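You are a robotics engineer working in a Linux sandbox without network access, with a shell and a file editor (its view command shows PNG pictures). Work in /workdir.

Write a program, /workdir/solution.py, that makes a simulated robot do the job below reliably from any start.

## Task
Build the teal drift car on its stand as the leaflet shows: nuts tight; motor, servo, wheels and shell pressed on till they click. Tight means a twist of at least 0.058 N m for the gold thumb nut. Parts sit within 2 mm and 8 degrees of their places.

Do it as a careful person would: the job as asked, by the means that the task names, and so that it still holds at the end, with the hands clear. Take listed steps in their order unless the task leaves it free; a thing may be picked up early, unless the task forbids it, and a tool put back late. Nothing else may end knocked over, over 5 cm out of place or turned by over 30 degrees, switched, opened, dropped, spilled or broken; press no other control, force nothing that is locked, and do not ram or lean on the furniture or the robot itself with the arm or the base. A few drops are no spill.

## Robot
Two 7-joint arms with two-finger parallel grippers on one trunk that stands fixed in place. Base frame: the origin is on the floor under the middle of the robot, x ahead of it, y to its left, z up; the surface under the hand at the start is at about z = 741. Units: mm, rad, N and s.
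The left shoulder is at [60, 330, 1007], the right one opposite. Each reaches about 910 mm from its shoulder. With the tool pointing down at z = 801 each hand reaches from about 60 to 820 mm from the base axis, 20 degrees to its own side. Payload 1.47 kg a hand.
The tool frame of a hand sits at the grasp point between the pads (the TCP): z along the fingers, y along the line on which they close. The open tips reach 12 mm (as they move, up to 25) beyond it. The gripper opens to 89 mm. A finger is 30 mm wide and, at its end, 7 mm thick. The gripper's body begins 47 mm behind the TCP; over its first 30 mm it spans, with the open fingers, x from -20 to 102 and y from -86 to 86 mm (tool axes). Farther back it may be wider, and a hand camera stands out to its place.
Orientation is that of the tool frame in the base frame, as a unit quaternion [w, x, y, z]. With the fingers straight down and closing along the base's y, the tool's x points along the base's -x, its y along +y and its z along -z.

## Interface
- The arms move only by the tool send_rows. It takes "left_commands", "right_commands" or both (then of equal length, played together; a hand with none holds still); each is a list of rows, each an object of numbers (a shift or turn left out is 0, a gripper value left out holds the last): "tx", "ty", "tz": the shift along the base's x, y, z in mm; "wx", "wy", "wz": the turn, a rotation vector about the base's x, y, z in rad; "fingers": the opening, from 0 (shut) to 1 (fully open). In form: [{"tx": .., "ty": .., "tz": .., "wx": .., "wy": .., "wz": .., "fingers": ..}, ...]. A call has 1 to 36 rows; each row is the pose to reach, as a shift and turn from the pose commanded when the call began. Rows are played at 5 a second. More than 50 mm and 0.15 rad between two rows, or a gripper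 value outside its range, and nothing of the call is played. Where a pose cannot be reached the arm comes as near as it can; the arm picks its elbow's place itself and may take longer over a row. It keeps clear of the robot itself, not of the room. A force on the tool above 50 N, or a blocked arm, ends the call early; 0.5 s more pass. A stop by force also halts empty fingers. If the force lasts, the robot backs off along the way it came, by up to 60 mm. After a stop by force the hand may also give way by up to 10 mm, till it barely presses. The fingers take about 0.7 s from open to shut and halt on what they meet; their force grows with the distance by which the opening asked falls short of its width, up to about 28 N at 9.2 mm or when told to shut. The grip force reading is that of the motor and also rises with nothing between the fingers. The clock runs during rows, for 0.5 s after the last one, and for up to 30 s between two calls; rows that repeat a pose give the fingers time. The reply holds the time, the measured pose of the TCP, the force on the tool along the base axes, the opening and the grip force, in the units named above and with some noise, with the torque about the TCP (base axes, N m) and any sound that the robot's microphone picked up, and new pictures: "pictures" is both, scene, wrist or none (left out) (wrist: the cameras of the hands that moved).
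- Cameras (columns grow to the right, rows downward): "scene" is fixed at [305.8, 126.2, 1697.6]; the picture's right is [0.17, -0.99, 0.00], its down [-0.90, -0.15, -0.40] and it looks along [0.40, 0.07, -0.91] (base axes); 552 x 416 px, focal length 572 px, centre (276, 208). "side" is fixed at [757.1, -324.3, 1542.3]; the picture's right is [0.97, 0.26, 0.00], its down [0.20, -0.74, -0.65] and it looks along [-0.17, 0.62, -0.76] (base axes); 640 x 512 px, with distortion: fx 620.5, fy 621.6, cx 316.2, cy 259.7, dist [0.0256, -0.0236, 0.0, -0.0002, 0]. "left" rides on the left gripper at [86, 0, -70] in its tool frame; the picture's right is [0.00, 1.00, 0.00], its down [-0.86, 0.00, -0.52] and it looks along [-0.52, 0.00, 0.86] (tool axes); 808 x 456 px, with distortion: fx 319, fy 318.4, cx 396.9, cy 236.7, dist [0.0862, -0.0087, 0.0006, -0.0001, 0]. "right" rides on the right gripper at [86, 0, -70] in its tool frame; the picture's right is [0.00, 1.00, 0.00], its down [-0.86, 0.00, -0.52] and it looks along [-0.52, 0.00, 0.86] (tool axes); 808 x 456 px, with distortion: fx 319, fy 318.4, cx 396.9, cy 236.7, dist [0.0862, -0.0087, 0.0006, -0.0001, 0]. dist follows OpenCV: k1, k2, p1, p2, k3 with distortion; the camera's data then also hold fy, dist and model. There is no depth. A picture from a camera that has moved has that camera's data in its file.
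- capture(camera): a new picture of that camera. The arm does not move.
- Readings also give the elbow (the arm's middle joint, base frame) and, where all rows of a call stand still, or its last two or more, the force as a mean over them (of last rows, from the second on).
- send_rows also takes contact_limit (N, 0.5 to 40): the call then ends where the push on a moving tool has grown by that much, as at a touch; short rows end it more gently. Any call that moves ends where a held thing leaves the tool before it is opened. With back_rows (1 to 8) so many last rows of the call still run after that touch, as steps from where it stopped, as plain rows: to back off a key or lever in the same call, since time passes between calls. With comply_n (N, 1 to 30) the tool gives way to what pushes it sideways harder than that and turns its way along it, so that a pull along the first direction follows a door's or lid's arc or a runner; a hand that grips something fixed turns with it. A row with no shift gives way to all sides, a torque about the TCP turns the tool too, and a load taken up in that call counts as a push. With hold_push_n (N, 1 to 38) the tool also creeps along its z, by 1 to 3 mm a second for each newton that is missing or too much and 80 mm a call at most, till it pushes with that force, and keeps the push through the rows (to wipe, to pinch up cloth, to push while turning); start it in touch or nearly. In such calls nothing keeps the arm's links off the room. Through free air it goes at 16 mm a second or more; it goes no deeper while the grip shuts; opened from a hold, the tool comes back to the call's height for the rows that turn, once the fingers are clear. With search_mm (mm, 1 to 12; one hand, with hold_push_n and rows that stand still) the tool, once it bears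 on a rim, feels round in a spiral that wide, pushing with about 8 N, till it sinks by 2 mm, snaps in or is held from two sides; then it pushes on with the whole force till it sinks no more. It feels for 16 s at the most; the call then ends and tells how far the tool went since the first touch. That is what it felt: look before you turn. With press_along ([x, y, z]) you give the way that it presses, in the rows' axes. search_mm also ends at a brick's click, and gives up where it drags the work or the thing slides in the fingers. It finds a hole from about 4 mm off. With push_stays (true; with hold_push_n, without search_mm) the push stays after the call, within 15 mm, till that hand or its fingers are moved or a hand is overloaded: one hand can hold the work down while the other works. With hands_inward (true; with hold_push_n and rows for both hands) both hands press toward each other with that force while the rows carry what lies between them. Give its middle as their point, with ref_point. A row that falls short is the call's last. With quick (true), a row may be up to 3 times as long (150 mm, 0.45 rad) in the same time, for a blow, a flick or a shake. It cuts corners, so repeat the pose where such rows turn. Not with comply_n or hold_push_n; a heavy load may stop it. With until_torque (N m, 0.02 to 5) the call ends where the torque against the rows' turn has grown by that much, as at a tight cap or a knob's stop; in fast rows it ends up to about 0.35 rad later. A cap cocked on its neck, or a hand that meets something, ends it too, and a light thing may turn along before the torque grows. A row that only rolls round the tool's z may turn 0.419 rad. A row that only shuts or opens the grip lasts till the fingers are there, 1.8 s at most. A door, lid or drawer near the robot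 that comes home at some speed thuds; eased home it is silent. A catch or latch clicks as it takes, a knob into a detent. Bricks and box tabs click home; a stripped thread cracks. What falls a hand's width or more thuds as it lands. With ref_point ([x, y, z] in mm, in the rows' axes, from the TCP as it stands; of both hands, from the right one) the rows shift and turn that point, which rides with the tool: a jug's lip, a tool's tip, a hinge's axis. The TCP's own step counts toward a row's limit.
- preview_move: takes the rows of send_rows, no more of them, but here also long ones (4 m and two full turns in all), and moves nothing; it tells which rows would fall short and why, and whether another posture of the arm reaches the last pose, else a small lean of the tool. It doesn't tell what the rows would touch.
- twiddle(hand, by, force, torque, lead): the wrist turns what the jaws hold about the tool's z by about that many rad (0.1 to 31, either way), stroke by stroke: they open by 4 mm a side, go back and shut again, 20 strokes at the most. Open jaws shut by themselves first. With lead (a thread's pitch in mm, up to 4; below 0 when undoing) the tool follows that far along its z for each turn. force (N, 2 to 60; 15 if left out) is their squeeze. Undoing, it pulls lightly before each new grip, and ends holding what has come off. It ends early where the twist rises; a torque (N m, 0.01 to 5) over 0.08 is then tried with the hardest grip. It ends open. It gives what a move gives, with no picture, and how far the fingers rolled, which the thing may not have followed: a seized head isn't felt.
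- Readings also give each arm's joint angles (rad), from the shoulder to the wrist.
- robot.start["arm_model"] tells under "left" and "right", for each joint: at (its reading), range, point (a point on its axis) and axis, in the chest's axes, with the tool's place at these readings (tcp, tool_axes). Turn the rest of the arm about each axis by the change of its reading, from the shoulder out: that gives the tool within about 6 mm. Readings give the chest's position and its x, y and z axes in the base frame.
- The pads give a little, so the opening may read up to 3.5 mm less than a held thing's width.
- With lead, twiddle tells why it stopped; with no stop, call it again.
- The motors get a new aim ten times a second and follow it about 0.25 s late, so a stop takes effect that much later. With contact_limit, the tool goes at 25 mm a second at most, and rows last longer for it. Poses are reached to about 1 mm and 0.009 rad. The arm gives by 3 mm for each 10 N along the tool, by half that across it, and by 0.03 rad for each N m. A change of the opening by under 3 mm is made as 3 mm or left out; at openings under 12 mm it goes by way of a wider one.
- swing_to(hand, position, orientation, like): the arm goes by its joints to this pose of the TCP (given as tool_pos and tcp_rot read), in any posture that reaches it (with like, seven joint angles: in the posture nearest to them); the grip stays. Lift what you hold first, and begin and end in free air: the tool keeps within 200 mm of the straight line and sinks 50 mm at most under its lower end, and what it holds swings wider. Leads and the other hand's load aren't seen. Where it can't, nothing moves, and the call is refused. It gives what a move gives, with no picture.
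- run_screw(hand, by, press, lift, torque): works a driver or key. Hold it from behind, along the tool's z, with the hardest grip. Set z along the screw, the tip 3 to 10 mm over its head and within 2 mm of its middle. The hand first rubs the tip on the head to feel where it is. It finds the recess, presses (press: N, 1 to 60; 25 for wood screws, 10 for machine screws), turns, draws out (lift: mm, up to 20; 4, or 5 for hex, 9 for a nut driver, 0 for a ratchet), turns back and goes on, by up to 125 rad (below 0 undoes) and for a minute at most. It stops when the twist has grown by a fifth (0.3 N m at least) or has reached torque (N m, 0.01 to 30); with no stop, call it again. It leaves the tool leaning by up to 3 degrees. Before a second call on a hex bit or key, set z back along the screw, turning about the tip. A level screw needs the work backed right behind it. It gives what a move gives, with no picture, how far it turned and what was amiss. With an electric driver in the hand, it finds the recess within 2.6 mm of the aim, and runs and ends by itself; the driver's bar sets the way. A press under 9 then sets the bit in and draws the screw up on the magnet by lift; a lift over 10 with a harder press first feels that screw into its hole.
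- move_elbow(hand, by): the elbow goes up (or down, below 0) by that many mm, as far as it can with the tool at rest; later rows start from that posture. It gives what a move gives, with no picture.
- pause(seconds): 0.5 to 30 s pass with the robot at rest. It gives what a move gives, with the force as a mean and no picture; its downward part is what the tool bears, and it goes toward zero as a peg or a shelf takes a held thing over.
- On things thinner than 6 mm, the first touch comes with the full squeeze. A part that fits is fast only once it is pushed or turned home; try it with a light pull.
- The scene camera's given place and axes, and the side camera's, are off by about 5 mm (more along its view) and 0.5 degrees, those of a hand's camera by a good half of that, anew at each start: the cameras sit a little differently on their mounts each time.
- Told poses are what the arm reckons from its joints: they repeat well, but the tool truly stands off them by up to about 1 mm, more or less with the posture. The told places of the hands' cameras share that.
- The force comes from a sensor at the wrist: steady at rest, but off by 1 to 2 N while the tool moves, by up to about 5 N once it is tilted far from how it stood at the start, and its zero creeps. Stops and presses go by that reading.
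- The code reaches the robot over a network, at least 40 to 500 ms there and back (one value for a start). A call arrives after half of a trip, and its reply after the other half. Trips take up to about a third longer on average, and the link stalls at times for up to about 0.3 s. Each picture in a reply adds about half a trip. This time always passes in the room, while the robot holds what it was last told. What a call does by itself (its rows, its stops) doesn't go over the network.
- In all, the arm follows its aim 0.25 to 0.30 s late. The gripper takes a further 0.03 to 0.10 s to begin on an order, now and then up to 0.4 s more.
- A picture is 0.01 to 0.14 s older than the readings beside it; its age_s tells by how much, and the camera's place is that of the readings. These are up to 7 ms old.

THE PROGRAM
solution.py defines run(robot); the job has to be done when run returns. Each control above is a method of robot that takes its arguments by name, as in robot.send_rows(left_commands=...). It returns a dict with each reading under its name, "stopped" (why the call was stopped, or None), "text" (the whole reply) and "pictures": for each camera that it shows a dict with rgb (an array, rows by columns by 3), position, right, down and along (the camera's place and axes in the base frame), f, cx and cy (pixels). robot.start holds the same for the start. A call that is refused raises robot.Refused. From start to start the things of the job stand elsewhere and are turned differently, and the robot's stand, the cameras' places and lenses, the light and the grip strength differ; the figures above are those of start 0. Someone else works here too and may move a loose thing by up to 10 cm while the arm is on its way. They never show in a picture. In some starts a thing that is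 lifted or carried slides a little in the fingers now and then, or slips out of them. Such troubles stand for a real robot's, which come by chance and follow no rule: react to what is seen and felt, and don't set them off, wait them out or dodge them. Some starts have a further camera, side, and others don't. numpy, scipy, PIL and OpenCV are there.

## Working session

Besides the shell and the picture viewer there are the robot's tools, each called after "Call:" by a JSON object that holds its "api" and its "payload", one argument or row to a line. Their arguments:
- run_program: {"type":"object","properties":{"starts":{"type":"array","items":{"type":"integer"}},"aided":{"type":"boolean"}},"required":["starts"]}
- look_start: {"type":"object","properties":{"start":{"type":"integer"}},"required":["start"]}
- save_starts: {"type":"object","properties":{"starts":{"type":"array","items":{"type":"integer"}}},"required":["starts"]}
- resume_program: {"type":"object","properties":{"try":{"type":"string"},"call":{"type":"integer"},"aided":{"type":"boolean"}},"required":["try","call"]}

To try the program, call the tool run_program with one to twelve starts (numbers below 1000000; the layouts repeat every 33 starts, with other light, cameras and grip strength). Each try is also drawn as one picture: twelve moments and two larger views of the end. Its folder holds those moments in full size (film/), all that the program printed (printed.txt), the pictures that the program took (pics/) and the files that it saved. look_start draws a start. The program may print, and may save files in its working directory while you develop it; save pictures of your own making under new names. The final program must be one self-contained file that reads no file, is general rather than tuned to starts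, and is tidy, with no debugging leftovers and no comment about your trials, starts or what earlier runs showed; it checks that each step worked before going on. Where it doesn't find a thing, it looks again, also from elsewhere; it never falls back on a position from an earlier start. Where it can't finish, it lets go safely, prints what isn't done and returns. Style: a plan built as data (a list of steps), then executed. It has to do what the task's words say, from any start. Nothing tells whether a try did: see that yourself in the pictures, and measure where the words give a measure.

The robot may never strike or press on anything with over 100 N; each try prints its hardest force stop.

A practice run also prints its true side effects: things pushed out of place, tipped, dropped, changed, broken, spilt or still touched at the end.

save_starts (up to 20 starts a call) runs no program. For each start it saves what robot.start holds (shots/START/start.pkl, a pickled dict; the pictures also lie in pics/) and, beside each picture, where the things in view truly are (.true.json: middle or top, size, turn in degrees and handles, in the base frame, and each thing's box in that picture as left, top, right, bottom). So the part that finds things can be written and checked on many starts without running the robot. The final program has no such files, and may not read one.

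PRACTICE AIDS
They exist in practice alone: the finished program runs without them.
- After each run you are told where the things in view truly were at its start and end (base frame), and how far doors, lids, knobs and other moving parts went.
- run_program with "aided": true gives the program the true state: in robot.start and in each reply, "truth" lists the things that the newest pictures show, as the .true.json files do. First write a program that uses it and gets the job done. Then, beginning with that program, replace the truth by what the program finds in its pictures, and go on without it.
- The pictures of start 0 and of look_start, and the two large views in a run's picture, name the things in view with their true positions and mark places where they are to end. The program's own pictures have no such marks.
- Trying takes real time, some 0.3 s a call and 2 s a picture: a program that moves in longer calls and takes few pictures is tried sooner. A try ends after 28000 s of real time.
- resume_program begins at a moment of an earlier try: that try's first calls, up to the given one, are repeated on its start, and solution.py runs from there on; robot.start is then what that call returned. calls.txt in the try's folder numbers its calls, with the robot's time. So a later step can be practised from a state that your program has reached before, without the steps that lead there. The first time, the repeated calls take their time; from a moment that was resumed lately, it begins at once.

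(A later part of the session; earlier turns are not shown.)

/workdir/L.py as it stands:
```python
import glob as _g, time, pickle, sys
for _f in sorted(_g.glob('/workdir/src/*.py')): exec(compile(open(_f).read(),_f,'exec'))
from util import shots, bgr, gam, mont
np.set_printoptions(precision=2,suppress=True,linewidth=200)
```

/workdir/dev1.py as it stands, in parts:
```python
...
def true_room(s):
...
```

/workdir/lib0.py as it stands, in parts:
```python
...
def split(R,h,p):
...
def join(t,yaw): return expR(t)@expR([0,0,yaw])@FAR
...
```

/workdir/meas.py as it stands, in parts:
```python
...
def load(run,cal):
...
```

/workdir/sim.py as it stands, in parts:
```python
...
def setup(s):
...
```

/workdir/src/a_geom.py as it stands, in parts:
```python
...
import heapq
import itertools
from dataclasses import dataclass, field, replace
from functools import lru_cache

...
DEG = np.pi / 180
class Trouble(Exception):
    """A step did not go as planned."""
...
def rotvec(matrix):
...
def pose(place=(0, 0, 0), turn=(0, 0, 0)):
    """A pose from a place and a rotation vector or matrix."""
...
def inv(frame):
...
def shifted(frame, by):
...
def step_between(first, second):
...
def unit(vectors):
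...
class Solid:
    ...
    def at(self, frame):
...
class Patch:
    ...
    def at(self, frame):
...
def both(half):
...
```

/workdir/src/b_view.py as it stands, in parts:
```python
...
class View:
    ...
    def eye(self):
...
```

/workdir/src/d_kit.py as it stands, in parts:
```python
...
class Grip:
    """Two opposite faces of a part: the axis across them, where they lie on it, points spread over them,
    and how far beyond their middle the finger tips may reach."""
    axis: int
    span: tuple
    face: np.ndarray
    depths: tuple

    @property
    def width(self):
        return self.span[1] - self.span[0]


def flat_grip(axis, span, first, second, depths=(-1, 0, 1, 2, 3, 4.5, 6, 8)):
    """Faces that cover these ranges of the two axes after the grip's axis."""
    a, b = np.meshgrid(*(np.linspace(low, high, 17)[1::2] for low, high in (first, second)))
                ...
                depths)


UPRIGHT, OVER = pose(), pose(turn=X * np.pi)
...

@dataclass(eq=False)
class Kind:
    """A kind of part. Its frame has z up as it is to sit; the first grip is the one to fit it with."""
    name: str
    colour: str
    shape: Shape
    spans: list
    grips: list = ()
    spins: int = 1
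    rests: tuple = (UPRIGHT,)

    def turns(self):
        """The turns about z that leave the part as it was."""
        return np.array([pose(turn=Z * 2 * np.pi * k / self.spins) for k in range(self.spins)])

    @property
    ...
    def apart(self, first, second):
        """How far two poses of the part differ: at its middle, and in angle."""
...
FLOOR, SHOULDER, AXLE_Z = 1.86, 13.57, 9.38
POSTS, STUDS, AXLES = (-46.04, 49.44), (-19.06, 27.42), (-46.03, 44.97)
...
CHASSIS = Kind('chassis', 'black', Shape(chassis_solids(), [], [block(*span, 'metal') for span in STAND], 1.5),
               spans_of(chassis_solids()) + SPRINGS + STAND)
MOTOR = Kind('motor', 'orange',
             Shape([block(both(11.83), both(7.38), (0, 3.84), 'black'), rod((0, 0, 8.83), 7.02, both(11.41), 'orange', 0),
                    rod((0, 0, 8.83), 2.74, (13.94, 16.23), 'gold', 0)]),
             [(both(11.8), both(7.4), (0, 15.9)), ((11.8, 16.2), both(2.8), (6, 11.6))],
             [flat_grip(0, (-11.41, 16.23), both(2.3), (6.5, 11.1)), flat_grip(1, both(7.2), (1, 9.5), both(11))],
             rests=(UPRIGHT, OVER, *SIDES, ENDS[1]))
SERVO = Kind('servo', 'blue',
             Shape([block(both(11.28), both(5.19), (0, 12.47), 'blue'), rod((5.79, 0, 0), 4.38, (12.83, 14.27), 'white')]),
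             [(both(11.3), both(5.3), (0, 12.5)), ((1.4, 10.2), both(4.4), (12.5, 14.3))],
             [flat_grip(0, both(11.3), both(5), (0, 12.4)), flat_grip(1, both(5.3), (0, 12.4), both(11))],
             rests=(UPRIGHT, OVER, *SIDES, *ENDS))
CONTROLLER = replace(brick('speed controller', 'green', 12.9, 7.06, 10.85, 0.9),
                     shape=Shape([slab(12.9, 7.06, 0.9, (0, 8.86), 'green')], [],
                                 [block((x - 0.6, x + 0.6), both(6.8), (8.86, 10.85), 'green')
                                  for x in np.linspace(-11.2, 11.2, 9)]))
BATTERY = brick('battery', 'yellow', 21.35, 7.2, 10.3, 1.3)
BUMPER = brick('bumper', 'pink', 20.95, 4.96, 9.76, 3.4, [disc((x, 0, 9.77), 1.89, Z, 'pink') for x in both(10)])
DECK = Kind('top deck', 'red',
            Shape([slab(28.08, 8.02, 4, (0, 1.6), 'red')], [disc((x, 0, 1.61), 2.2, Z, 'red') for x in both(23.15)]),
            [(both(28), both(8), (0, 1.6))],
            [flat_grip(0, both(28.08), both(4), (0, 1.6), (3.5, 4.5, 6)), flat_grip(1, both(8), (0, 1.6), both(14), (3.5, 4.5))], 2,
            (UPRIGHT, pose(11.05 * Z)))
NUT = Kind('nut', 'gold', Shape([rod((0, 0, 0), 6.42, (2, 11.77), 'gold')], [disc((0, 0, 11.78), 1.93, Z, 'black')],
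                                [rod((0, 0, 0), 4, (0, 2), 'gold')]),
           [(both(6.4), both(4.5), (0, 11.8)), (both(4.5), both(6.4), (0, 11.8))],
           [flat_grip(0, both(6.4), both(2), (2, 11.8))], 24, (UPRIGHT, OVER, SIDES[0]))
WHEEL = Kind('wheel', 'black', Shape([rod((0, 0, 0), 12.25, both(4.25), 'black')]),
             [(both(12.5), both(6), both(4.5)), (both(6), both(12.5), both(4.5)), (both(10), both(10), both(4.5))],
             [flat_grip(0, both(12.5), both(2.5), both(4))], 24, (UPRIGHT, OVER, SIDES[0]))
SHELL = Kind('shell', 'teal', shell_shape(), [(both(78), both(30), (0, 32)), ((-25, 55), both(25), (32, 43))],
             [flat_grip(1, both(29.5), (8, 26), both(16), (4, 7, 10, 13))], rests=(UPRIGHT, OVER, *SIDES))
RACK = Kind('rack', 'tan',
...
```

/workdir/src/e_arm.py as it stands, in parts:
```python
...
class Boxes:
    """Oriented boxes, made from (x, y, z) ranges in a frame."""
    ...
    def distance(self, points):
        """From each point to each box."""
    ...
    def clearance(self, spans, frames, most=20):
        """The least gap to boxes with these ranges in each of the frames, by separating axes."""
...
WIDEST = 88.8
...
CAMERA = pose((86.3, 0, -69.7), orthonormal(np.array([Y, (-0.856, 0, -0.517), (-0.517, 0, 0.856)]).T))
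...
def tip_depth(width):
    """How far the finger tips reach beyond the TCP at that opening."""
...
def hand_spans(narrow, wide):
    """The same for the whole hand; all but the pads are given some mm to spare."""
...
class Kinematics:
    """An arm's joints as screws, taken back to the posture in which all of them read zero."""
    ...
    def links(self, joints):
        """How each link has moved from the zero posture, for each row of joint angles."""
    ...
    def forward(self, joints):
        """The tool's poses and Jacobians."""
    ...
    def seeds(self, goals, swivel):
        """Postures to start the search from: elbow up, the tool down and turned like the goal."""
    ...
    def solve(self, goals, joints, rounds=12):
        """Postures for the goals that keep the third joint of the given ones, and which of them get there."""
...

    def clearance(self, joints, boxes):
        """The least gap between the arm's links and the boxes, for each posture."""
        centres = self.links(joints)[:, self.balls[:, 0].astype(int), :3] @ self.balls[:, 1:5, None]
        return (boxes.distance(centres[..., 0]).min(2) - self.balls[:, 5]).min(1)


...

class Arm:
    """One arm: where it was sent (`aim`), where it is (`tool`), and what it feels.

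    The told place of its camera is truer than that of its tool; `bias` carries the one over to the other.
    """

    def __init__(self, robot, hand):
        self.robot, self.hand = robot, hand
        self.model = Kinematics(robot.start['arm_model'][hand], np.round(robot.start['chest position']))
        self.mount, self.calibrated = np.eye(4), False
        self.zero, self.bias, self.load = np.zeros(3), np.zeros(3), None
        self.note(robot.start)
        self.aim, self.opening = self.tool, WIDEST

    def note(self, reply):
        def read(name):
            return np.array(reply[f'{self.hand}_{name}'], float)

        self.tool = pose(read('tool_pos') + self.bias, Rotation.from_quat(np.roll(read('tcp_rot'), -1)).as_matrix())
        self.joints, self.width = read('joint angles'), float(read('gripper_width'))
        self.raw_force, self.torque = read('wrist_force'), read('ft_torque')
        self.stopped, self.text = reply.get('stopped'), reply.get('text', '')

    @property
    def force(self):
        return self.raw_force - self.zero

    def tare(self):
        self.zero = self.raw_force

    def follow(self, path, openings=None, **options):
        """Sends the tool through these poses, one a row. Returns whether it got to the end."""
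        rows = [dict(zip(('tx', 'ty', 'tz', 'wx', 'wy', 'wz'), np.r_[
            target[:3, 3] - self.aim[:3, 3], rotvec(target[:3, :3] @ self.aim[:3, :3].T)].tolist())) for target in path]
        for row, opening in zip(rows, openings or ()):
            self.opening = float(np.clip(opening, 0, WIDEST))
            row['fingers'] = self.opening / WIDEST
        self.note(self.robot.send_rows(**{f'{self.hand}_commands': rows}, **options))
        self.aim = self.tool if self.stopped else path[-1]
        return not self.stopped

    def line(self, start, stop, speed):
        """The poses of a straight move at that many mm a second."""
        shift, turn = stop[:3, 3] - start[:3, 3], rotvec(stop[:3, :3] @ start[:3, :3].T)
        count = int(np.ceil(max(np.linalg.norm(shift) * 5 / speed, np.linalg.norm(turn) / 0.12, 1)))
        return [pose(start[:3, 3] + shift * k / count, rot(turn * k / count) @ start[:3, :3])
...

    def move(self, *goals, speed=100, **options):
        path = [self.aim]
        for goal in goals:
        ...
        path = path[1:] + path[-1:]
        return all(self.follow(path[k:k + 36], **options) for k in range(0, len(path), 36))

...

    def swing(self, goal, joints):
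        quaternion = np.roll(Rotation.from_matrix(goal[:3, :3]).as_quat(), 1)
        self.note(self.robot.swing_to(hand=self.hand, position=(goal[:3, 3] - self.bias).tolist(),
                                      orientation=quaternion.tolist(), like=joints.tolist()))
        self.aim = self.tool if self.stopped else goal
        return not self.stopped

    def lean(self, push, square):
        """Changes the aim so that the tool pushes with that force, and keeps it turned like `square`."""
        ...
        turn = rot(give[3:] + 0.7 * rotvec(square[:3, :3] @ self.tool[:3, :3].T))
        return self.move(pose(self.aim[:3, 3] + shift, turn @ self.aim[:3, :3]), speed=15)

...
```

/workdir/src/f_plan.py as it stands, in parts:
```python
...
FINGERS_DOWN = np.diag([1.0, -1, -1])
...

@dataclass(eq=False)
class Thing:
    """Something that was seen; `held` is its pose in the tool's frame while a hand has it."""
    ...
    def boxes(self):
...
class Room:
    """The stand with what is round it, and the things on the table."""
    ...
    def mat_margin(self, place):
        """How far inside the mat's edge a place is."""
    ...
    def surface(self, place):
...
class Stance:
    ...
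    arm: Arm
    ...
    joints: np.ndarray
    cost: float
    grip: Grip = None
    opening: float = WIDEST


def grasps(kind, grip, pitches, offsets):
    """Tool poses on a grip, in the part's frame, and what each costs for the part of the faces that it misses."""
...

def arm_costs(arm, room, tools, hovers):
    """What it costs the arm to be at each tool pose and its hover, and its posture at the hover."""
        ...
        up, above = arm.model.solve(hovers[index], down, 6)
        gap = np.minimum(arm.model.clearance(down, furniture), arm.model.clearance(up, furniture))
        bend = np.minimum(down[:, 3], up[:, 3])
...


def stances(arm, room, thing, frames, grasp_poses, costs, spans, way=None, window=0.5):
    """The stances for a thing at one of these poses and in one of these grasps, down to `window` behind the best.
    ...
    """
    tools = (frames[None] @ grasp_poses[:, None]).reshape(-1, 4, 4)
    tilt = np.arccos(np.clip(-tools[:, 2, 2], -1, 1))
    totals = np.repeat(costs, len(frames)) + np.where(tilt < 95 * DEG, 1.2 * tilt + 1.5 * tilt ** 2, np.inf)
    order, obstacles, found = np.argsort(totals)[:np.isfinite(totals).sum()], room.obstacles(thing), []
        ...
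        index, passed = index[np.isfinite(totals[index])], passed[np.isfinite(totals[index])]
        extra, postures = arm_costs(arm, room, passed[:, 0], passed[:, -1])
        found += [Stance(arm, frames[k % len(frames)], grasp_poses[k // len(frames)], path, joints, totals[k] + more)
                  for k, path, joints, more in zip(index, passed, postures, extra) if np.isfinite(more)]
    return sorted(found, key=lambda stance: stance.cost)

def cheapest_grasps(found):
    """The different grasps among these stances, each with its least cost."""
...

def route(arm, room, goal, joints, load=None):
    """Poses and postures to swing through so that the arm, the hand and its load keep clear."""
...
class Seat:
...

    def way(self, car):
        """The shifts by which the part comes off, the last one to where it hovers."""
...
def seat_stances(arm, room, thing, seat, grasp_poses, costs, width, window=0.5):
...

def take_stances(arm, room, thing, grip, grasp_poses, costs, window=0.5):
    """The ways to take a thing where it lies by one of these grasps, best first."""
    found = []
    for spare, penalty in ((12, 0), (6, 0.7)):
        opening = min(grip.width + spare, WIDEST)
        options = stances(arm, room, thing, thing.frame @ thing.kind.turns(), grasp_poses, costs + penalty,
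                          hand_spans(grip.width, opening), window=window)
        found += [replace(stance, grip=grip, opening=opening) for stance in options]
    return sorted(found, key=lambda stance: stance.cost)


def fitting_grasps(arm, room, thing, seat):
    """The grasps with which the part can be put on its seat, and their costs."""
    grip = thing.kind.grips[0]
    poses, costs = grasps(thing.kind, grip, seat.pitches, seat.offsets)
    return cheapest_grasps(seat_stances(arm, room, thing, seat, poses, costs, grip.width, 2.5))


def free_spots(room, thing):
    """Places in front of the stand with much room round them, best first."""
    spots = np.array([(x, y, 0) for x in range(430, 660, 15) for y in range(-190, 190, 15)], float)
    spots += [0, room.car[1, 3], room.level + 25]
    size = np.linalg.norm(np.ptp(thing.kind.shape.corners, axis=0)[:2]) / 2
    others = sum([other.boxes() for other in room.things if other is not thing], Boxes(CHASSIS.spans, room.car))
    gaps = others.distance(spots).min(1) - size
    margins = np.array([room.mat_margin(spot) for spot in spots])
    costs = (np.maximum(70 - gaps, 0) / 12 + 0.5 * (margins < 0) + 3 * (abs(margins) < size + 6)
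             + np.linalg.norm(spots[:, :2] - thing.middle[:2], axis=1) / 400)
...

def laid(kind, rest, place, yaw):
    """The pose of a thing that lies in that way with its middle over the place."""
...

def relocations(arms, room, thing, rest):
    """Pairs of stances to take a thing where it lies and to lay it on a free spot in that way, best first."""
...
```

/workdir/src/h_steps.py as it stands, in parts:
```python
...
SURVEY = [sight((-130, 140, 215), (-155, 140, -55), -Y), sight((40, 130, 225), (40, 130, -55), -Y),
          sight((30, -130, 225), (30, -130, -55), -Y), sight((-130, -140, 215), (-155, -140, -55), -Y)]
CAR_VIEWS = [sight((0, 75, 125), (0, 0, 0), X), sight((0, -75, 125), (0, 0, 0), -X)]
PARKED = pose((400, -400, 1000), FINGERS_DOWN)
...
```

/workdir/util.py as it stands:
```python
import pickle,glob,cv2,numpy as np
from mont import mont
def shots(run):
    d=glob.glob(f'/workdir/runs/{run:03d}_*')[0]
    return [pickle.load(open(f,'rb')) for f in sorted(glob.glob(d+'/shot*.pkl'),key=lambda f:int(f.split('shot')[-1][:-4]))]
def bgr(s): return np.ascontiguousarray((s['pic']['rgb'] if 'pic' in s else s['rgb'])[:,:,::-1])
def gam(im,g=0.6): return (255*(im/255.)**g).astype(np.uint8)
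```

```bash
cd /workdir && python3 - <<'EOF'
p='/workdir/src/e_arm.py'; s=open(p).read()
s=s.replace('''    def clearance(self, joints, boxes):
        """The least gap between the arm's links and the boxes, for each posture."""
        centres = self.links(joints)[:, self.balls[:, 0].astype(int), :3] @ self.balls[:, 1:5, None]
        return (boxes.distance(centres[..., 0]).min(2) - self.balls[:, 5]).min(1)
''','''    def gaps(self, joints, boxes):
        """The gap to the boxes all along the arm's links, for each posture."""
        centres = self.links(joints)[:, self.balls[:, 0].astype(int), :3] @ self.balls[:, 1:5, None]
        return boxes.distance(centres[..., 0]).min(2) - self.balls[:, 5]
''')
a=s.index('class Arm:'); b=s.index('    def line(self')
s=s[:a]+'''class Arm:
    """One arm: where it was sent (`aim`), where it is (`tool`), what it holds (`load`), feels and hears.

    The told place of its camera is truer than that of its tool; `bias` carries the one over to the other.
    """

    def __init__(self, robot, hand):
        self.robot, self.hand = robot, hand
        self.model = Kinematics(robot.start['arm_model'][hand], np.round(robot.start['chest position']))
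        self.mount, self.calibrated = np.eye(4), False
        self.zero, self.bias, self.load, self.sounds = np.zeros(3), np.zeros(3), None, []
        self.note(robot.start)
        self.aim, self.opening = self.tool, WIDEST

    def note(self, reply):
        def read(name):
            return np.array(reply[f'{self.hand}_{name}'], float)

        self.tool = pose(read('tool_pos') + self.bias, Rotation.from_quat(np.roll(read('tcp_rot'), -1)).as_matrix())
        self.joints, self.width = read('joint angles'), float(read('gripper_width'))
        self.raw_force, self.torque, self.stopped = read('wrist_force'), read('ft_torque'), reply.get('stopped')
        self.sounds += re.findall('[a-z]+', str(reply.get('heard') or ''))

    def call(self, control, may_stop=False, **arguments):
        try:
            self.note(getattr(self.robot, control)(**arguments))
        except self.robot.Refused as refusal:
            raise Trouble(f'a move was refused ({refusal})') from None
        if self.stopped and ('left the tool' in self.stopped or not may_stop):
            self.aim = self.tool
            raise Trouble(self.stopped.split(';')[0])

    @property
    def force(self):
        return self.raw_force - self.zero

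    @property
    def clicked(self):
        return bool({'snap', 'click'} & set(self.sounds))

    def tare(self):
        self.zero = self.raw_force

    def follow(self, path, openings=(), **limits):
        """Sends the tool through these poses, one a row. Returns whether it got to the end within the limits."""
        rows = [dict(zip(('tx', 'ty', 'tz', 'wx', 'wy', 'wz'), np.r_[
            target[:3, 3] - self.aim[:3, 3], rotvec(target[:3, :3] @ self.aim[:3, :3].T)].tolist())) for target in path]
        for row, opening in zip(rows, openings):
            self.opening = float(np.clip(opening, 0, WIDEST))
            row['fingers'] = self.opening / WIDEST
        self.call('send_rows', bool(limits), **{f'{self.hand}_commands': rows}, **limits)
        if self.stopped:
            passed = [at for ends in zip([self.aim] + path, path) for at in [ends[0]] + self.line(*ends, 1, 0.01)]
            path = [min(passed, key=lambda at: np.linalg.norm(step_between(at, self.tool)))]
        self.aim = path[-1]
        return not self.stopped

'''+s[b:]
s=s.replace('''    def line(self, start, stop, speed):
        """The poses of a straight move at that many mm a second."""''','''    @staticmethod
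    def line(start, stop, speed, turn_step=0.12):
        """The poses of a straight move at that many mm a second."""''').replace("np.linalg.norm(turn) / 0.12, 1","np.linalg.norm(turn) / turn_step, 1")
s=s.replace("def move(self, *goals, speed=100, **options):","def move(self, *goals, speed=100, **limits):").replace("path[k:k + 36], **options)","path[k:k + 36], **limits)")
a=s.index('    def swing(self'); b=s.index('    def lean(')
s=s[:a]+'''    def swing(self, goal, joints):
        quaternion = np.roll(Rotation.from_matrix(goal[:3, :3]).as_quat(), 1)
        self.call('swing_to', hand=self.hand, position=(goal[:3, 3] - self.bias).tolist(),
                  orientation=quaternion.tolist(), like=joints.tolist())
        self.aim = goal

'''+s[b:]
s=s.replace("        return self.move(pose(self.aim[:3, 3] + shift","        self.move(pose(self.aim[:3, 3] + shift")
open(p,'w').write(s)

p='/workdir/src/a_geom.py'; s=open(p).read()
s=s.replace("import itertools\n","import itertools\nimport re\n")
open(p,'w').write(s)

p='/workdir/src/f_plan.py'; s=open(p).read()
s=s.replace("gap = np.minimum(arm.model.clearance(down, furniture), arm.model.clearance(up, furniture))","gap = np.minimum(arm.model.gaps(down, furniture), arm.model.gaps(up, furniture)).min(1)")
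a=s.index('def route('); b=s.index('@dataclass\nclass Seat')
s=s[:a]+'''def route(arm, room, goal, joints):
    """Poses and postures to swing through so that the arm, the hand and its load keep clear."""
    obstacles, furniture = room.obstacles(), room.furniture()
    spans = hand_spans(min(arm.width, arm.opening), max(arm.width, arm.opening))

    def gaps(tools):
        gap = obstacles.clearance(spans, tools)
        return np.minimum(gap, obstacles.clearance(arm.load.kind.spans, tools @ arm.load.held)) if arm.load else gap

    def raised(frame, posture):
        inward = unit((arm.model.shoulder - frame[:3, 3]) * [1, 1, 0])
        frames = [shifted(frame, up * (Z + inward / 4)) for up in (25, 55, 120)]
        high = pose((480, 0.55 * arm.model.shoulder[1], room.level + 250), frame[:3, :3])
        frames = np.array(frames + [high, pose(high[:3, 3], FINGERS_DOWN)])
        postures, there = arm.model.solve(frames, np.vstack([[posture] * 4, arm.model.seeds(frames[4:], 0)]), 25)
        return list(zip(frames[there], postures[there]))

    def clear(start, stop):
        postures = np.linspace(start, stop, 30)
        tools = arm.model.forward(postures)[0]
        needed = (end_gaps - 2 + 0.3 * np.linalg.norm(tools[:, None, :3, 3] - ends[:, :3, 3], axis=2)).min(1)
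        return (arm.model.gaps(postures, furniture) > link_gaps).all() and (gaps(tools) > np.minimum(needed, 16)).all()

    nodes = [(arm.tool, arm.joints), (goal, joints)]
    ends, end_postures = (np.array(column) for column in zip(*nodes))
    end_gaps, link_gaps = gaps(ends), np.minimum(arm.model.gaps(end_postures, furniture).min(0) - 4, 10)
    nodes += raised(*nodes[0]) + raised(*nodes[1])
    queue, done = [(0, [0])], set()
    while queue:
        length, path = heapq.heappop(queue)
        here = path[-1]
        if here in done or (len(path) > 1 and not clear(nodes[path[-2]][1], nodes[here][1])):
            continue
        if here == 1:
            return [nodes[k] for k in path[1:]]
        done.add(here)
        for k in set(range(len(nodes))) - done:
            rise = abs(nodes[k][0][2, 3] - nodes[here][0][2, 3])
            heapq.heappush(queue, (length + 0.4 + abs(nodes[k][1] - nodes[here][1]).max() + rise / 100, path + [k]))
    raise Trouble('no clear way for the arm')


'''+s[b:]
open(p,'w').write(s)
EOF
cat > t.py <<'EOF'
exec(open('sim.py').read().split("if __name__")[0])
for s in range(33):
    o=[]
    for d in ((0,0),(-6,9),(12,-9)):
        room,L,R=setup(s); room=Room(shifted(room.car,(*d,0)))
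        out=[]
        for arm,goals in ((R,[PARKED]),(L,[shifted(t,room.car[:3,3]) for t in SURVEY+CAR_VIEWS])):
            for g in goals:
                c,p=arm_costs(arm,room,g[None],g[None])
                if not np.isfinite(c[0]): out.append('U'); continue
                try: out.append(len(route(arm,room,g,p[0])))
                except Trouble as e: out.append('X')
                arm.tool,arm.joints=g,p[0]
        o.append(''.join(map(str,out)))
    print(s,*o,end=' | ')
EOF
python3 t.py
```

```text
0 1211111 1211111 1211111 | 1 1111111 1111111 1111111 | 2 1111111 1111111 1211111 | 3 1111111 1111111 1111111 | 4 1111111 1111111 1111111 | 5 1111111 1111111 1111111 | 6 1111111 1111111 1111111 | 7 1111111 1211111 1111111 | 8 1111111 1111111 1111111 | 9 1111111 1111111 1111111 | 10 1111111 1111111 1111111 | 11 1111111 1111111 1111111 | 12 1111111 1111111 1111111 | 13 1111111 1111111 1111111 | 14 1111111 1111111 1111111 | 15 1111111 1111111 1111111 | 16 1111111 1111111 1111111 | 17 1111111 1111111 1111111 | 18 1111111 1111111 1111111 | 19 1111111 1111111 1111111 | 20 1111111 1211111 1211111 | 21 1111111 1111111 1111111 | 22 1111111 1111111 1111111 | 23 1111111 1111111 1111111 | 24 1111111 1111111 1111111 | 25 1111111 1111111 1111111 | 26 1111111 1111111 1111111 | 27 1111111 1111111 1111111 | 28 1111111 1111111 1111111 | 29 1111111 1111111 1111111 | 30 1111111 1111111 1111111 | 31 1111111 1111111 1111111 | 32 1111111 1111111 1111111 | 
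```

```bash
cd /workdir && python3 - <<'EOF'
p='/workdir/src/f_plan.py'; s=open(p).read()
s=s.replace('''def arm_costs(arm''','''def sight_costs(obstacles, tools, targets):
    """What it costs that something stands between the hand's camera and what it is to look at."""
    eyes = (tools @ CAMERA)[:, :3, 3]
    points = targets[:, None] + np.linspace(0.2, 0.8, 9)[:, None] * (eyes - targets)[:, None]
    return 1.5 * np.clip(1 - obstacles.distance(points).min((1, 2)) / 12, 0, 1)


def arm_costs(arm''')
s=s.replace('''        extra, postures = arm_costs(arm, room, passed[:, 0], passed[:, -1])
''','''        extra, postures = arm_costs(arm, room, passed[:, 0], passed[:, -1])
        if way is None:
            extra += sight_costs(obstacles, passed[:, 1], frames[index % len(frames), :3] @ [*thing.kind.middle, 1])
''')
a=s.index('@dataclass\nclass Seat'); b=s.index('    def way(self')
s=s[:a]+'''@dataclass(eq=False)
class Seat:
    """Where a part goes, in the car's frame. The part first meets it `entry` mm out, and has found its way in
    once it is less than `caught` mm out; the fingers bring it to `short` mm out. Then the grasps to consider."""
    kind: Kind
    frame: np.ndarray
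    entry: float
    caught: float
    short: float = 0
    out: np.ndarray = field(default_factory=lambda: Z)
    grips: int = 1
    pitches: tuple = tuple(range(-50, 51, 10))
    offsets: tuple = (0, -3, 3, -6, 6, -9, 9)

'''+s[b:]
a=s.index('def take_stances'); b=s.index('def free_spots')
s=s[:a]+'''def take_stances(arm, room, thing, grip, grasp_poses, costs, window=0.5):
    """The ways to take a thing where it lies by one of these grasps, best first."""
    leans = np.array(grip.leans) * DEG
    pivot = pose(Z * (tip_depth(grip.width) - np.mean(grip.depths)))
    rolls = np.array([pivot @ pose(turn=X * lean) @ inv(pivot) for lean in leans])
    grasp_poses, costs = (grasp_poses[:, None] @ rolls).reshape(-1, 4, 4), (costs[:, None] + 8 * abs(leans)).ravel()
    found = []
    for spare, penalty in ((12, 0), (6, 0.7)):
        opening = min(grip.width + spare, WIDEST)
        options = stances(arm, room, thing, thing.frame @ thing.kind.turns(), grasp_poses, costs + penalty,
                          hand_spans(grip.width, opening), window=window)
        found += [replace(stance, thing=thing, grip=grip, opening=opening) for stance in options]
    return sorted(found, key=lambda stance: stance.cost)


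def direct_takes(arm, room, things, seat):
    """The ways to take one of these things so that it can go straight on the seat, best first."""
    found = []
    for grip in seat.kind.grips[:seat.grips]:
        options = seat_stances(arm, room, things[0], seat, *grasps(seat.kind, grip, seat.pitches, seat.offsets),
                               grip.width, 2.5)
        for thing in things if options else ():
            found += take_stances(arm, room, thing, grip, *cheapest_grasps(options))
    return sorted(found, key=lambda stance: stance.cost)


'''+s[b:]
s=s.replace('''    cost: float
    grip: Grip = None''','''    cost: float
    thing: Thing = None
    grip: Grip = None''')
open(p,'w').write(s)

p='/workdir/src/d_kit.py'; s=open(p).read()
s=s.replace('''    and how far beyond their middle the finger tips may reach."""''','''    how far beyond their middle the finger tips may reach, and by how many degrees the pads may lean on them."""''')
s=s.replace("    depths: tuple\n","    depths: tuple\n    leans: tuple\n")
s=s.replace("depths=(-1, 0, 1, 2, 3, 4.5, 6, 8)):","depths=(-1, 0, 1, 2, 3, 4.5, 6, 8), leans=(0,)):").replace("                depths)","                depths, leans)")
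s=s.replace("(4, 7, 10, 13))]","(4, 7, 10, 13), (0, -4, 4, -8, 8, -12, 12))]")
s=s.replace("both(14), (3.5, 4.5))]","both(12), (3, 3.7, 4.5))]")
open(p,'w').write(s)
EOF
cat > sim.py <<'EOF'
exec(open('L.py').read()); exec(open('dev1.py').read().split('def start_number')[0])
def setup(s):
    class R: start=pickle.load(open(f'/workdir/shots/{s}/start.pkl','rb'))
    return true_room(s),Arm(R,'left'),Arm(R,'right')
def spot(x,y=0,z=FLOOR,yaw=-90): return pose((x,y,z),Z*yaw*DEG)
SEATS=[Seat(MOTOR,spot(62.47),3.5,2.5),Seat(SERVO,spot(-32.07),3.5,2.5),Seat(CONTROLLER,spot(12.9),3.5,2),Seat(BATTERY,spot(-5.6),3.5,2),Seat(BUMPER,spot(-67.55),11,5),
 Seat(DECK,spot(np.mean(STUDS),0,SHOULDER,0),10,7.3,6,grips=2,pitches=range(-35,36,5),offsets=range(-8,9,2))]+[Seat(NUT,spot(x,0,15.2),8.2,6.2,pitches=(0,),offsets=(0,)) for x in STUDS]+\
 [Seat(WHEEL,pose((x,s*26,AXLE_Z),-s*X*np.pi/2),6,3.7,0,s*Y,1,tuple(range(-130,131,10)),(0,-4,4,-8,8,-10,10)) for s in (1,-1) for x in AXLES]+[Seat(SHELL,spot(-2.1,0,4,0),14,14,offsets=(0,-8,8))]
def describe(arm,take,thing,seat,room):
    g=take.grasp; grip=take.grip; loc=(grip.face.mean(0)-g[:3,3])@g[:3,:3]
    til=lambda T:np.degrees(np.arccos(-T[2,2]))
    return f"{take.cost:.1f}(ax{grip.axis} o{-loc[0]:.0f} d{tip_depth(grip.width)-loc[2]:.1f} t{til(take.path[0]):.0f})"
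if __name__=='__main__':
  for s in map(int,sys.argv[1:]):
    room,L,Rr=setup(s); print('start',s,end=': '); t00=time.time()
    for seat in SEATS:
        c=[t for t in room.things if t.kind is seat.kind and not t.fitted]
        if not c: print('missing',seat.kind.name,end=' '); continue
        tk=direct_takes(L,room,c,seat); th=tk[0].thing if tk else c[0]
        if not tk or tk[0].cost>4 or seat.kind is DECK: print(seat.kind.name[:5],th.frame[:2,3].round(),describe(L,tk[0],th,seat,room) if tk else 'NONE',end=' ')
        th.frame=room.car@seat.frame; th.fitted=True
    print(f'[{time.time()-t00:.0f}s]',flush=True)
EOF
(python3 sim.py $(seq 0 16) > v/a.txt 2>&1 &  python3 sim.py $(seq 17 32) > v/b.txt 2>&1; wait); cat v/a.txt v/b.txt
```

```text
start 0: speed [696. 243.] NONE batte [754. 169.] NONE top d [730.  80.] 1.7(ax0 o-0 d3.5 t0) [25s]
start 1: bumpe [585. 174.] 4.9(ax0 o9 d0.0 t10) top d [768.  29.] 3.8(ax1 o4 d3.0 t25) nut [800. 168.] NONE [25s]
start 2: top d [680.  72.] 1.3(ax0 o-0 d3.5 t0) [24s]
start 3: speed [790. 350.] 4.2(ax0 o9 d0.0 t10) top d [763.  13.] 2.4(ax1 o4 d3.0 t20) nut [761. 159.] NONE nut [793. 112.] NONE [24s]
start 4: servo [649. 169.] NONE speed [519. 103.] 4.9(ax0 o3 d0.0 t10) bumpe [566. 147.] NONE top d [759.  -2.] 2.4(ax1 o4 d3.0 t20) [25s]
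start 5: motor [754. 230.] NONE speed [659. 481.] 5.0(ax0 o-9 d0.0 t20) bumpe [796. 214.] NONE top d [797.  61.] 2.4(ax1 o4 d3.0 t20) nut [896. 296.] NONE [24s]
start 6: batte [672.  47.] NONE top d [717. -13.] 2.3(ax1 o2 d3.0 t15) nut [805. 231.] NONE shell [ 785. -140.] NONE [25s]
start 7: top d [744.  43.] 2.3(ax1 o2 d3.0 t15) [25s]
start 8: bumpe [617.  64.] NONE top d [691.  35.] 1.3(ax0 o-0 d3.5 t0) nut [743. 128.] NONE shell [ 624. -196.] 4.2(ax1 o-8 d4.0 t10) [24s]
start 9: top d [761. -12.] 4.0(ax1 o-4 d3.0 t25) nut [772.  61.] NONE [23s]
start 10: servo [558. 120.] NONE speed [742. 143.] 4.9(ax0 o9 d0.0 t0) bumpe [726.  45.] NONE top d [761.  -9.] 2.4(ax1 o4 d3.0 t20) nut [755. 105.] NONE [24s]
start 11: motor [782. -94.] 5.1(ax0 o9 d3.0 t40) speed [758.  61.] NONE top d [783.   9.] 2.5(ax1 o4 d3.0 t20) nut [ 721. -175.] NONE [23s]
start 12: motor [851. -13.] NONE servo [854. 232.] NONE batte [629. 184.] NONE top d [800.  91.] 2.4(ax1 o4 d3.0 t20) nut [803. 311.] NONE shell [678. -98.] NONE [21s]
start 13: top d [695.  -3.] 1.9(ax0 o-0 d3.5 t0) nut [819. 128.] NONE shell [ 710. -125.] NONE [24s]
start 14: servo [800.  99.] NONE top d [774.  22.] 2.4(ax1 o4 d3.0 t20) nut [777. 217.] NONE nut [677. -98.] NONE shell [ 756. -134.] NONE [23s]
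start 15: servo [812. 123.] NONE speed [743. 428.] NONE top d [617.  36.] 1.3(ax0 o-0 d3.5 t0) nut [726. -11.] NONE nut [752.  34.] NONE wheel [664. -61.] NONE [27s]
start 16: top d [775.  86.] 2.4(ax1 o4 d3.0 t20) [23s]
start 17: servo [570. 138.] 4.7(ax0 o9 d-1.0 t10) batte [658. 193.] NONE bumpe [781. -41.] NONE top d [718.   2.] 2.3(ax1 o2 d3.0 t15) nut [787. -96.] NONE nut [767. 169.] NONE [26s]
start 18: servo [644. 252.] NONE bumpe [720. -40.] 4.6(ax0 o-3 d0.0 t20) top d [766. 162.] 2.3(ax1 o4 d3.0 t15) [24s]
start 19: servo [735. 142.] NONE speed [791. 112.] NONE top d [728. -15.] 2.3(ax1 o2 d3.0 t15) nut [ 685. -194.] NONE [25s]
start 20: servo [787. 311.] NONE top d [694. -38.] 2.3(ax1 o-2 d3.0 t15) nut [725. 154.] NONE [24s]
start 21: batte [589. 413.] NONE bumpe [809. 178.] NONE top d [770.  25.] 2.4(ax1 o4 d3.0 t20) nut [655. -80.] NONE [25s]
start 22: bumpe [735.  64.] NONE top d [761. -26.] 2.4(ax1 o4 d3.0 t20) [24s]
start 23: motor [734. 196.] NONE servo [787.  94.] NONE bumpe [733. 100.] NONE top d [737. -39.] 2.4(ax1 o4 d3.0 t20) nut [753. -89.] NONE [24s]
start 24: batte [592. 155.] NONE top d [770.  96.] 2.3(ax1 o2 d3.0 t15) [24s]
start 25: servo [625. 232.] 4.4(ax0 o9 d-1.0 t10) speed [682. 163.] NONE batte [763. 296.] NONE top d [827. 169.] 2.8(ax1 o4 d3.7 t20) shell [780. -46.] NONE [23s]
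start 26: motor [722. -67.] NONE top d [793.  25.] 2.9(ax1 o4 d3.0 t20) nut [790. -98.] NONE [24s]
start 27: servo [798. 276.] 4.5(ax0 o6 d-1.0 t10) top d [759.  24.] 2.3(ax1 o-2 d3.0 t15) [24s]
start 28: motor [678. 436.] NONE top d [772.  65.] 2.3(ax1 o2 d3.0 t15) nut [797. -31.] NONE nut [800.  13.] NONE [22s]
start 29: servo [816. 159.] 4.6(ax0 o-9 d0.0 t20) top d [743.   8.] 2.3(ax1 o2 d3.0 t15) nut [733. -79.] NONE shell [ 783. -163.] NONE [22s]
start 30: top d [621. -46.] 1.3(ax0 o-0 d3.5 t0) nut [699. -83.] NONE [22s]
start 31: servo [792. 158.] NONE top d [791.  66.] 2.4(ax1 o4 d3.0 t20) [21s]
start 32: bumpe [742. 411.] NONE top d [703.  59.] 1.3(ax0 o-0 d3.5 t0) nut [808.  -2.] NONE [23s]
```

```bash
cd /workdir && python3 - <<'EOF'
p='/workdir/src/f_plan.py'; s=open(p).read()
a=s.index('def free_spots'); b=s.index('def laid')
s=s[:a]+'''def free_spots(room, thing, shoulder):
    """Places in front of the stand with much room round them and within easy reach of that shoulder, best first."""
    spots = np.array([(x, y, 0) for x in range(430, 700, 15) for y in range(-260, 190, 15)], float)
    spots += [0, room.car[1, 3], room.level + 25]
    size = np.linalg.norm(np.ptp(thing.kind.shape.corners, axis=0)[:2]) / 2
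    others = sum([other.boxes() for other in room.things if other is not thing], Boxes(CHASSIS.spans, room.car))
    gaps = others.distance(spots).min(1) - size
    margins = np.array([room.mat_margin(spot) for spot in spots])
    costs = (np.maximum(70 - gaps, 0) / 15 + 0.7 * (margins < 0) + 3 * (abs(margins) < 0.6 * size + 6)
             + np.linalg.norm((spots - thing.middle)[:, :2], axis=1) / 400
             + np.maximum(np.linalg.norm((spots - shoulder)[:, :2], axis=1) - 660, 0) / 10)
    chosen = []
    for k in np.argsort(costs):
        if gaps[k] > 10 and all(np.linalg.norm(spots[k] - spot) > 60 for spot, _ in chosen):
            chosen.append((spots[k], costs[k]))
    return [(np.array([*spot[:2], room.surface(spot)]), cost) for spot, cost in chosen[:6]]


'''+s[b:]
a=s.index('def relocations')
s=s[:a]+'''def relocation(arms, room, thing, rest):
    """The best stances to take a thing where it lies and to lay it in that way where the first arm has it handy."""
    spots = free_spots(room, thing, arms[0].model.shoulder)
    frames = np.array([laid(thing.kind, rest, place, yaw * DEG) for place, _ in spots for yaw in range(0, 360, 30)])
    extra = np.repeat([cost for _, cost in spots], 12) + [0.25 * thing.kind.apart(thing.frame, at)[1] for at in frames]
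    least, best = np.inf, None
    for arm, grip in itertools.product(arms, thing.kind.grips):
        penalty = 1.5 * (arm is not arms[0])
        if penalty + extra.min() < least:
            poses, costs = grasps(thing.kind, grip, range(-180, 180, 10), (0, -5, 5, -10, 10))
            takes = take_stances(arm, room, thing, grip, poses, costs + penalty, 1.2)
            poses, costs = cheapest_grasps(takes)
            lays = stances(arm, room, thing, frames, poses, costs[:, None] + extra, hand_spans(grip.width, grip.width + 8), window=0)
            if lays and lays[0].cost < least:
                least, best = lays[0].cost, (next(t for t in takes if np.allclose(t.grasp, lays[0].grasp)), lays[0])
    return best
'''
s=s.replace('''    totals = np.repeat(costs, len(frames)) + np.where(''','''    totals = np.broadcast_to(costs.reshape(len(grasp_poses), -1), (len(grasp_poses), len(frames))).ravel()
    totals = totals + np.where(''')
s=s.replace('''    tools = (frames[None] @ grasp_poses[:, None]).reshape(-1, 4, 4)
''','''    if not len(grasp_poses):
        return []
    tools = (frames[None] @ grasp_poses[:, None]).reshape(-1, 4, 4)
''')
open(p,'w').write(s)
s=open('/workdir/sim.py').read()
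s=s.replace("""        th.frame=room.car@seat.frame""","""        if not tk or tk[0].cost>4.3:
            t0=time.time(); r=relocation([L,Rr],room,th,UPRIGHT)
            if r is None: print('NO RELOCATION',end=' ')
            else:
                th.frame=r[1].frame; tk=direct_takes(L,room,[th],seat)
                print('->',r[0].arm.hand[0],describe(L,r[0],th,seat,room),r[1].frame[:2,3].round(),f'{r[1].cost:.1f}',f'then {tk[0].cost:.1f}' if tk else 'THEN NONE',f'{time.time()-t0:.0f}s',end=' | ')
        th.frame=room.car@seat.frame""").replace("tk[0].cost>4 or seat.kind is DECK","tk[0].cost>4.3")
open('/workdir/sim.py','w').write(s)
EOF
(python3 sim.py $(seq 0 16) > v/a.txt 2>&1 &  python3 sim.py $(seq 17 32) > v/b.txt 2>&1; wait); cat v/a.txt v/b.txt
```

```text
Still running in the background as job /tmp/bash_jobs.1000/1443d07a9ee6 (pid 4473).
```

```bash
cd /workdir && grep -n "dev_press(" runs/014_start2/solution.py runs/013*/solution.py; cat runs/014_start2/printed.txt | grep -v SOUND | cut -c1-170 | sed -n 1,200p | grep -E "==|touch|push|lifted|closed|result|over" | head -90
```

```text
runs/014_start2/solution.py:1303:def dev_press(job, thing, seat, point, most=32):
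runs/014_start2/solution.py:1368:                dev_press(job, thing, seat, (0, 0, 15.85) if n == 0 else (2, 0, 14.27)); dev_result(job, thing)
runs/013_start43/solution.py:1303:def dev_press(job, thing, seat, point, most=32):
runs/013_start43/solution.py:1368:                dev_press(job, thing, seat, (0, 0, 15.85) if n == 0 else (2, 0, 14.27)); dev_result(job, thing)
== motor
 hover fit [-0.99  0.51 -0.02 -0.03  0.   -2.32] 0.7421383647798742
 closed 28.0 of 27.64 25.9 [ 0.1 -0.4  0.9]
 lifted fit [ 0.25 -0.01  0.43  0.07 -2.1  -0.05] [-0.4  -0.03  0.23] 0.7032258064516129 28.0
CHECKPOINT over0 call 30
   over part off seat [-0.03  0.2   6.3 ] F [0. 0. 0.] w 28.0 None
   touch part off seat [ 0.17 -0.09  2.3 ] F [-0.3  0.3  0.7] w 28.0 stop
   push 3 part off seat [ 0.04 -0.05  2.1 ] F [ 0.4 -0.5  2.9] w 28.0 None
   push 3 part off seat [0.03 0.09 2.2 ] F [-0.5 -0.1  3.7] w 28.0 None
   push 6 part off seat [-0.04  0.02  2.1 ] F [ 0.1 -0.1  5.2] w 28.0 None
 result [62.36 -0.01  2.45] [ -0.4   -0.25 -90.03] 0.5703703703703704 0.7807909604519774
   touch tip off [0.18 0.06 1.28] F [-0.2  0.2  1.1] aim [0. 0. 0.] [0. 0. 0.] stop
   push 3 tip off [0.18 0.36 1.18] F [ 0.5 -0.3  2.9] aim [-0.53 -0.03 -1.67] [ 0.  -0.2  0. ] None
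   push 8 tip off [0.08 0.36 0.98] F [-0.1  0.3  7. ] aim [-1.6   0.06 -5.91] [-0.2  0.4 -0. ] None
   push 12 tip off [0.08 0.36 0.88] F [-0.2  0.5 11.6] aim [ -2.87   0.62 -10.35] [-0.2 -0.2  0. ] None
   push 16 tip off [-0.02  0.36  0.78] F [ 0.6 -0.9 15.5] aim [ -3.91   1.32 -14.28] [ 0.   0.2 -0. ] None
   push 20 tip off [ 0.18  0.16 -0.12] F [ 1.1 -0.1 18.8] aim [ -5.17   1.03 -17.22] [ 0.  -0.4  0. ] None
   push 24 tip off [ 0.38  0.06 -0.22] F [ 1.   0.2 22.2] aim [ -6.32   1.5  -21.51] [ 0.4  0.4 -0. ] None
   push 28 tip off [ 0.38  0.16 -0.32] F [ 2.7 -0.6 27.2] aim [ -7.42   2.07 -26.38] [-0.2  0.6 -0. ] None
   push 32 tip off [ 0.48  0.16 -0.42] F [-0.6  0.  32.6] aim [ -7.84   2.16 -29.86] [-0.2  0.6 -0. ] None
   push 3 tip off [0.28 0.16 0.08] F [-0.4  0.1  5.5] aim [-0.25  0.35 -3.9 ] [ 0.  -0.6  0. ] None
 result [63.34  0.46  1.8 ] [ -0.38  -0.02 -90.18] 0.5210084033613446 0.5170731707317073
== servo
 hover fit [ 0.57 -0.21  0.04  0.03 -0.01  0.27] 0.9469026548672567
 closed 22.7 of 22.6 25.2 [-0.1  0.2  0.1]
 lifted fit [ 0.11 -0.02  0.21 -0.05 -1.17  0.08] [-0.25 -0.01  0.1 ] 0.898876404494382 22.7
CHECKPOINT over1 call 72
   over part off seat [-0.03 -0.23  6.31] F [0. 0. 0.] w 22.7 None
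   touch part off seat [ 0.27 -0.13  3.81] F [-0.2  0.1  0.2] w 22.7 stop
   push 3 part off seat [-0.42  0.71  3.02] F [-0.1 -0.1  1.7] w 22.7 None
   push 3 part off seat [-0.99  0.25  3.03] F [-0.2  0.4  3.8] w 22.7 None
   push 6 part off seat [-1.05  0.33  2.96] F [0.5 0.  4.7] w 22.7 None
 result [-32.55   0.02   2.42] [  0.06   0.16 -89.62] 0.6666666666666666 0.695
   touch tip off [ 0.31 -0.03  1.55] F [-0.1 -0.1  0.5] aim [0. 0. 0.] [0. 0. 0.] stop
   push 3 tip off [ 0.51 -0.13  1.35] F [-0.9  0.2  2.9] aim [-0.91  0.19 -1.72] [ 0.   -0.   -0.27] None
   push 8 tip off [ 0.41 -0.23  1.05] F [ 0.2 -0.5  7.2] aim [-2.52  0.72 -5.54] [-0.07  0.27 -0.27] None
   push 12 tip off [ 0.11 -0.43  0.65] F [ 0.1 -0.6 10.9] aim [-3.46  0.89 -8.69] [-0.1  -0.17 -0.1 ] None
   push 16 tip off [-0.09 -0.73 -0.25] F [ 1.2  0.1 14.2] aim [ -4.64   1.08 -11.6 ] [ 0.45 -0.03  0.  ] None
   push 20 tip off [ 0.01 -0.73 -0.35] F [-0.7  0.  20.5] aim [ -5.74   1.76 -15.59] [ 0.47  0.42 -0.1 ] None
   push 24 tip off [ 0.01 -0.53 -0.35] F [ 0.  -0.2 22.6] aim [ -6.97   1.73 -18.43] [-0.45  0.03 -0.1 ] None
   push 28 tip off [ 0.01 -0.63 -0.45] F [ 0.   0.1 27.4] aim [ -8.42   2.07 -22.41] [ 0.27  0.07 -0.1 ] None
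   push 32 tip off [ 0.01 -0.63 -0.45] F [-0.6  0.7 32.7] aim [ -9.63   2.5  -25.91] [0.1  0.17 0.62] None
   push 3 tip off [-0.19  0.07  0.25] F [ 0.7 -0.5  4.9] aim [-1.74  0.08 -4.23] [-0.75 -0.49  0.17] None
 result [-31.94  -0.34   2.09] [  0.29  -0.17 -90.02] 0.7959183673469388 0.7112860892388452
== speed controller
 hover fit [ 0.16  0.27  0.   -0.    0.01 -0.25] 0.8571428571428571
 closed 26.0 of 25.8 25.4 [0.  0.2 0.2]
 lifted fit [-0.38 -0.06  0.31  0.06  0.14 -0.04] [-0.34 -0.08  0.31] 0.8795180722891566 26.0
CHECKPOINT over2 call 114
   over part off seat [-0.39  0.15  6.13] F [0. 0. 0.] w 26.0 None
   touch part off seat [ 0.27 -0.13 -0.17] F [ 0.2 -0.1  2.3] w 26.0 None
   push 3 part off seat [ 0.22 -0.16 -0.07] F [-0.8  0.3  3.8] w 26.0 None
   push 3 part off seat [ 0.28 -0.16 -0.07] F [-0.6  0.4  3.8] w 26.0 None
   push 6 part off seat [ 0.24 -0.16 -0.07] F [0.7 0.  5.4] w 26.0 None
 result [12.11 -0.75  2.1 ] [ -0.11  -0.25 -90.02] 0.5616438356164384 0.7193923145665773
== battery
 hover fit [-0.14 -0.77 -0.1   0.8   0.7  -1.2 ] 0.8733333333333333
 closed 42.8 of 42.7 24.7 [0.2 0.1 0.1]
 lifted fit [-0.22 -0.62  0.23 -0.12  0.    0.06] [-0.22 -0.59  0.23] 0.7857142857142857 42.8
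CHECKPOINT over3 call 140
   over part off seat [-0.13  0.27  5.84] F [0. 0. 0.] w 42.8 None
   touch part off seat [ 0.6  -0.02  1.44] F [-0.2  0.   0.4] w 42.8 stop
   push 3 part off seat [0.73 0.18 1.34] F [ 0.3 -0.8  2.6] w 42.8 None
   push 3 part off seat [0.32 0.18 1.36] F [0.4 0.4 3.6] w 42.8 None
   push 6 part off seat [0.35 0.19 1.35] F [0.3 0.  5.6] w 42.8 None
 result [-3.62 -0.36  3.53] [ -0.41   0.07 -89.77] 0.7156862745098039 0.6910211267605634
== bumper
 hover fit [ 0.43 -0.2  -0.04 -0.    0.   -0.12] 0.7922077922077922
 closed 42.0 of 41.9 25.0 [ 0.  -0.1  0.2]
 lifted fit [ 0.12 -0.3  -0.4   0.16  1.14 -0.12] [ 0.43 -0.35 -0.43] 0.6573426573426573 42.0
CHECKPOINT over4 call 166
   over part off seat [-0.47  0.3  13.01] F [0. 0. 0.] w 42.0 None
   touch part off seat [-0.27  0.01  9.31] F [-0.5  0.2  0.1] w 42.0 stop
   push 3 part off seat [-0.67  0.31  8.81] F [-0.9 -0.2  2.6] w 42.0 None
   push 3 part off seat [-1.17  0.07  8.31] F [-1.3  0.8  2.9] w 42.0 None
   push 6 part off seat [-2.58  0.72  4.42] F [ 1.2 -0.9  0. ] w 42.0 None
 result [-67.91   0.24   1.65] [  0.23  -0.53 -89.49] 0.8137931034482758 0.705982905982906
== top deck
 hover fit [-0.02 -0.68  0.11 -0.   -0.11 -0.99] 0.8722222222222222
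 closed 5.9 of 16 0.0 [ 0.5 -0.2  2.6]
 lifted fit [-0.27  0.02 -0.15  0.    0.15  0.01] [-0.23  0.02 -0.15] 0.0 5.9
CHECKPOINT over5 call 192
   over part off seat [ 0.24  0.2  12.01] F [0. 0. 0.] w 5.9 None
   touch part off seat [-0.05 -0.27  1.11] F [-0.1 -0.1  0. ] w 5.9 None
 result [ 3.54  0.2  13.54] [   0.33   -0.04 -179.64] 0.0 0.6476510067114094
== nut
 hover fit [ 0.43  0.62 -0.04 -0.   -0.01  0.  ] 0.972972972972973
 closed 13.2 of 12.8 27.0 [0.  0.1 0. ]
 lifted fit [ 0.07  0.04 -0.12  0.07 -0.15 -0.  ] [ 0.03  0.02 -0.12] 0.8472222222222222 13.2
CHECKPOINT over6 call 212
```

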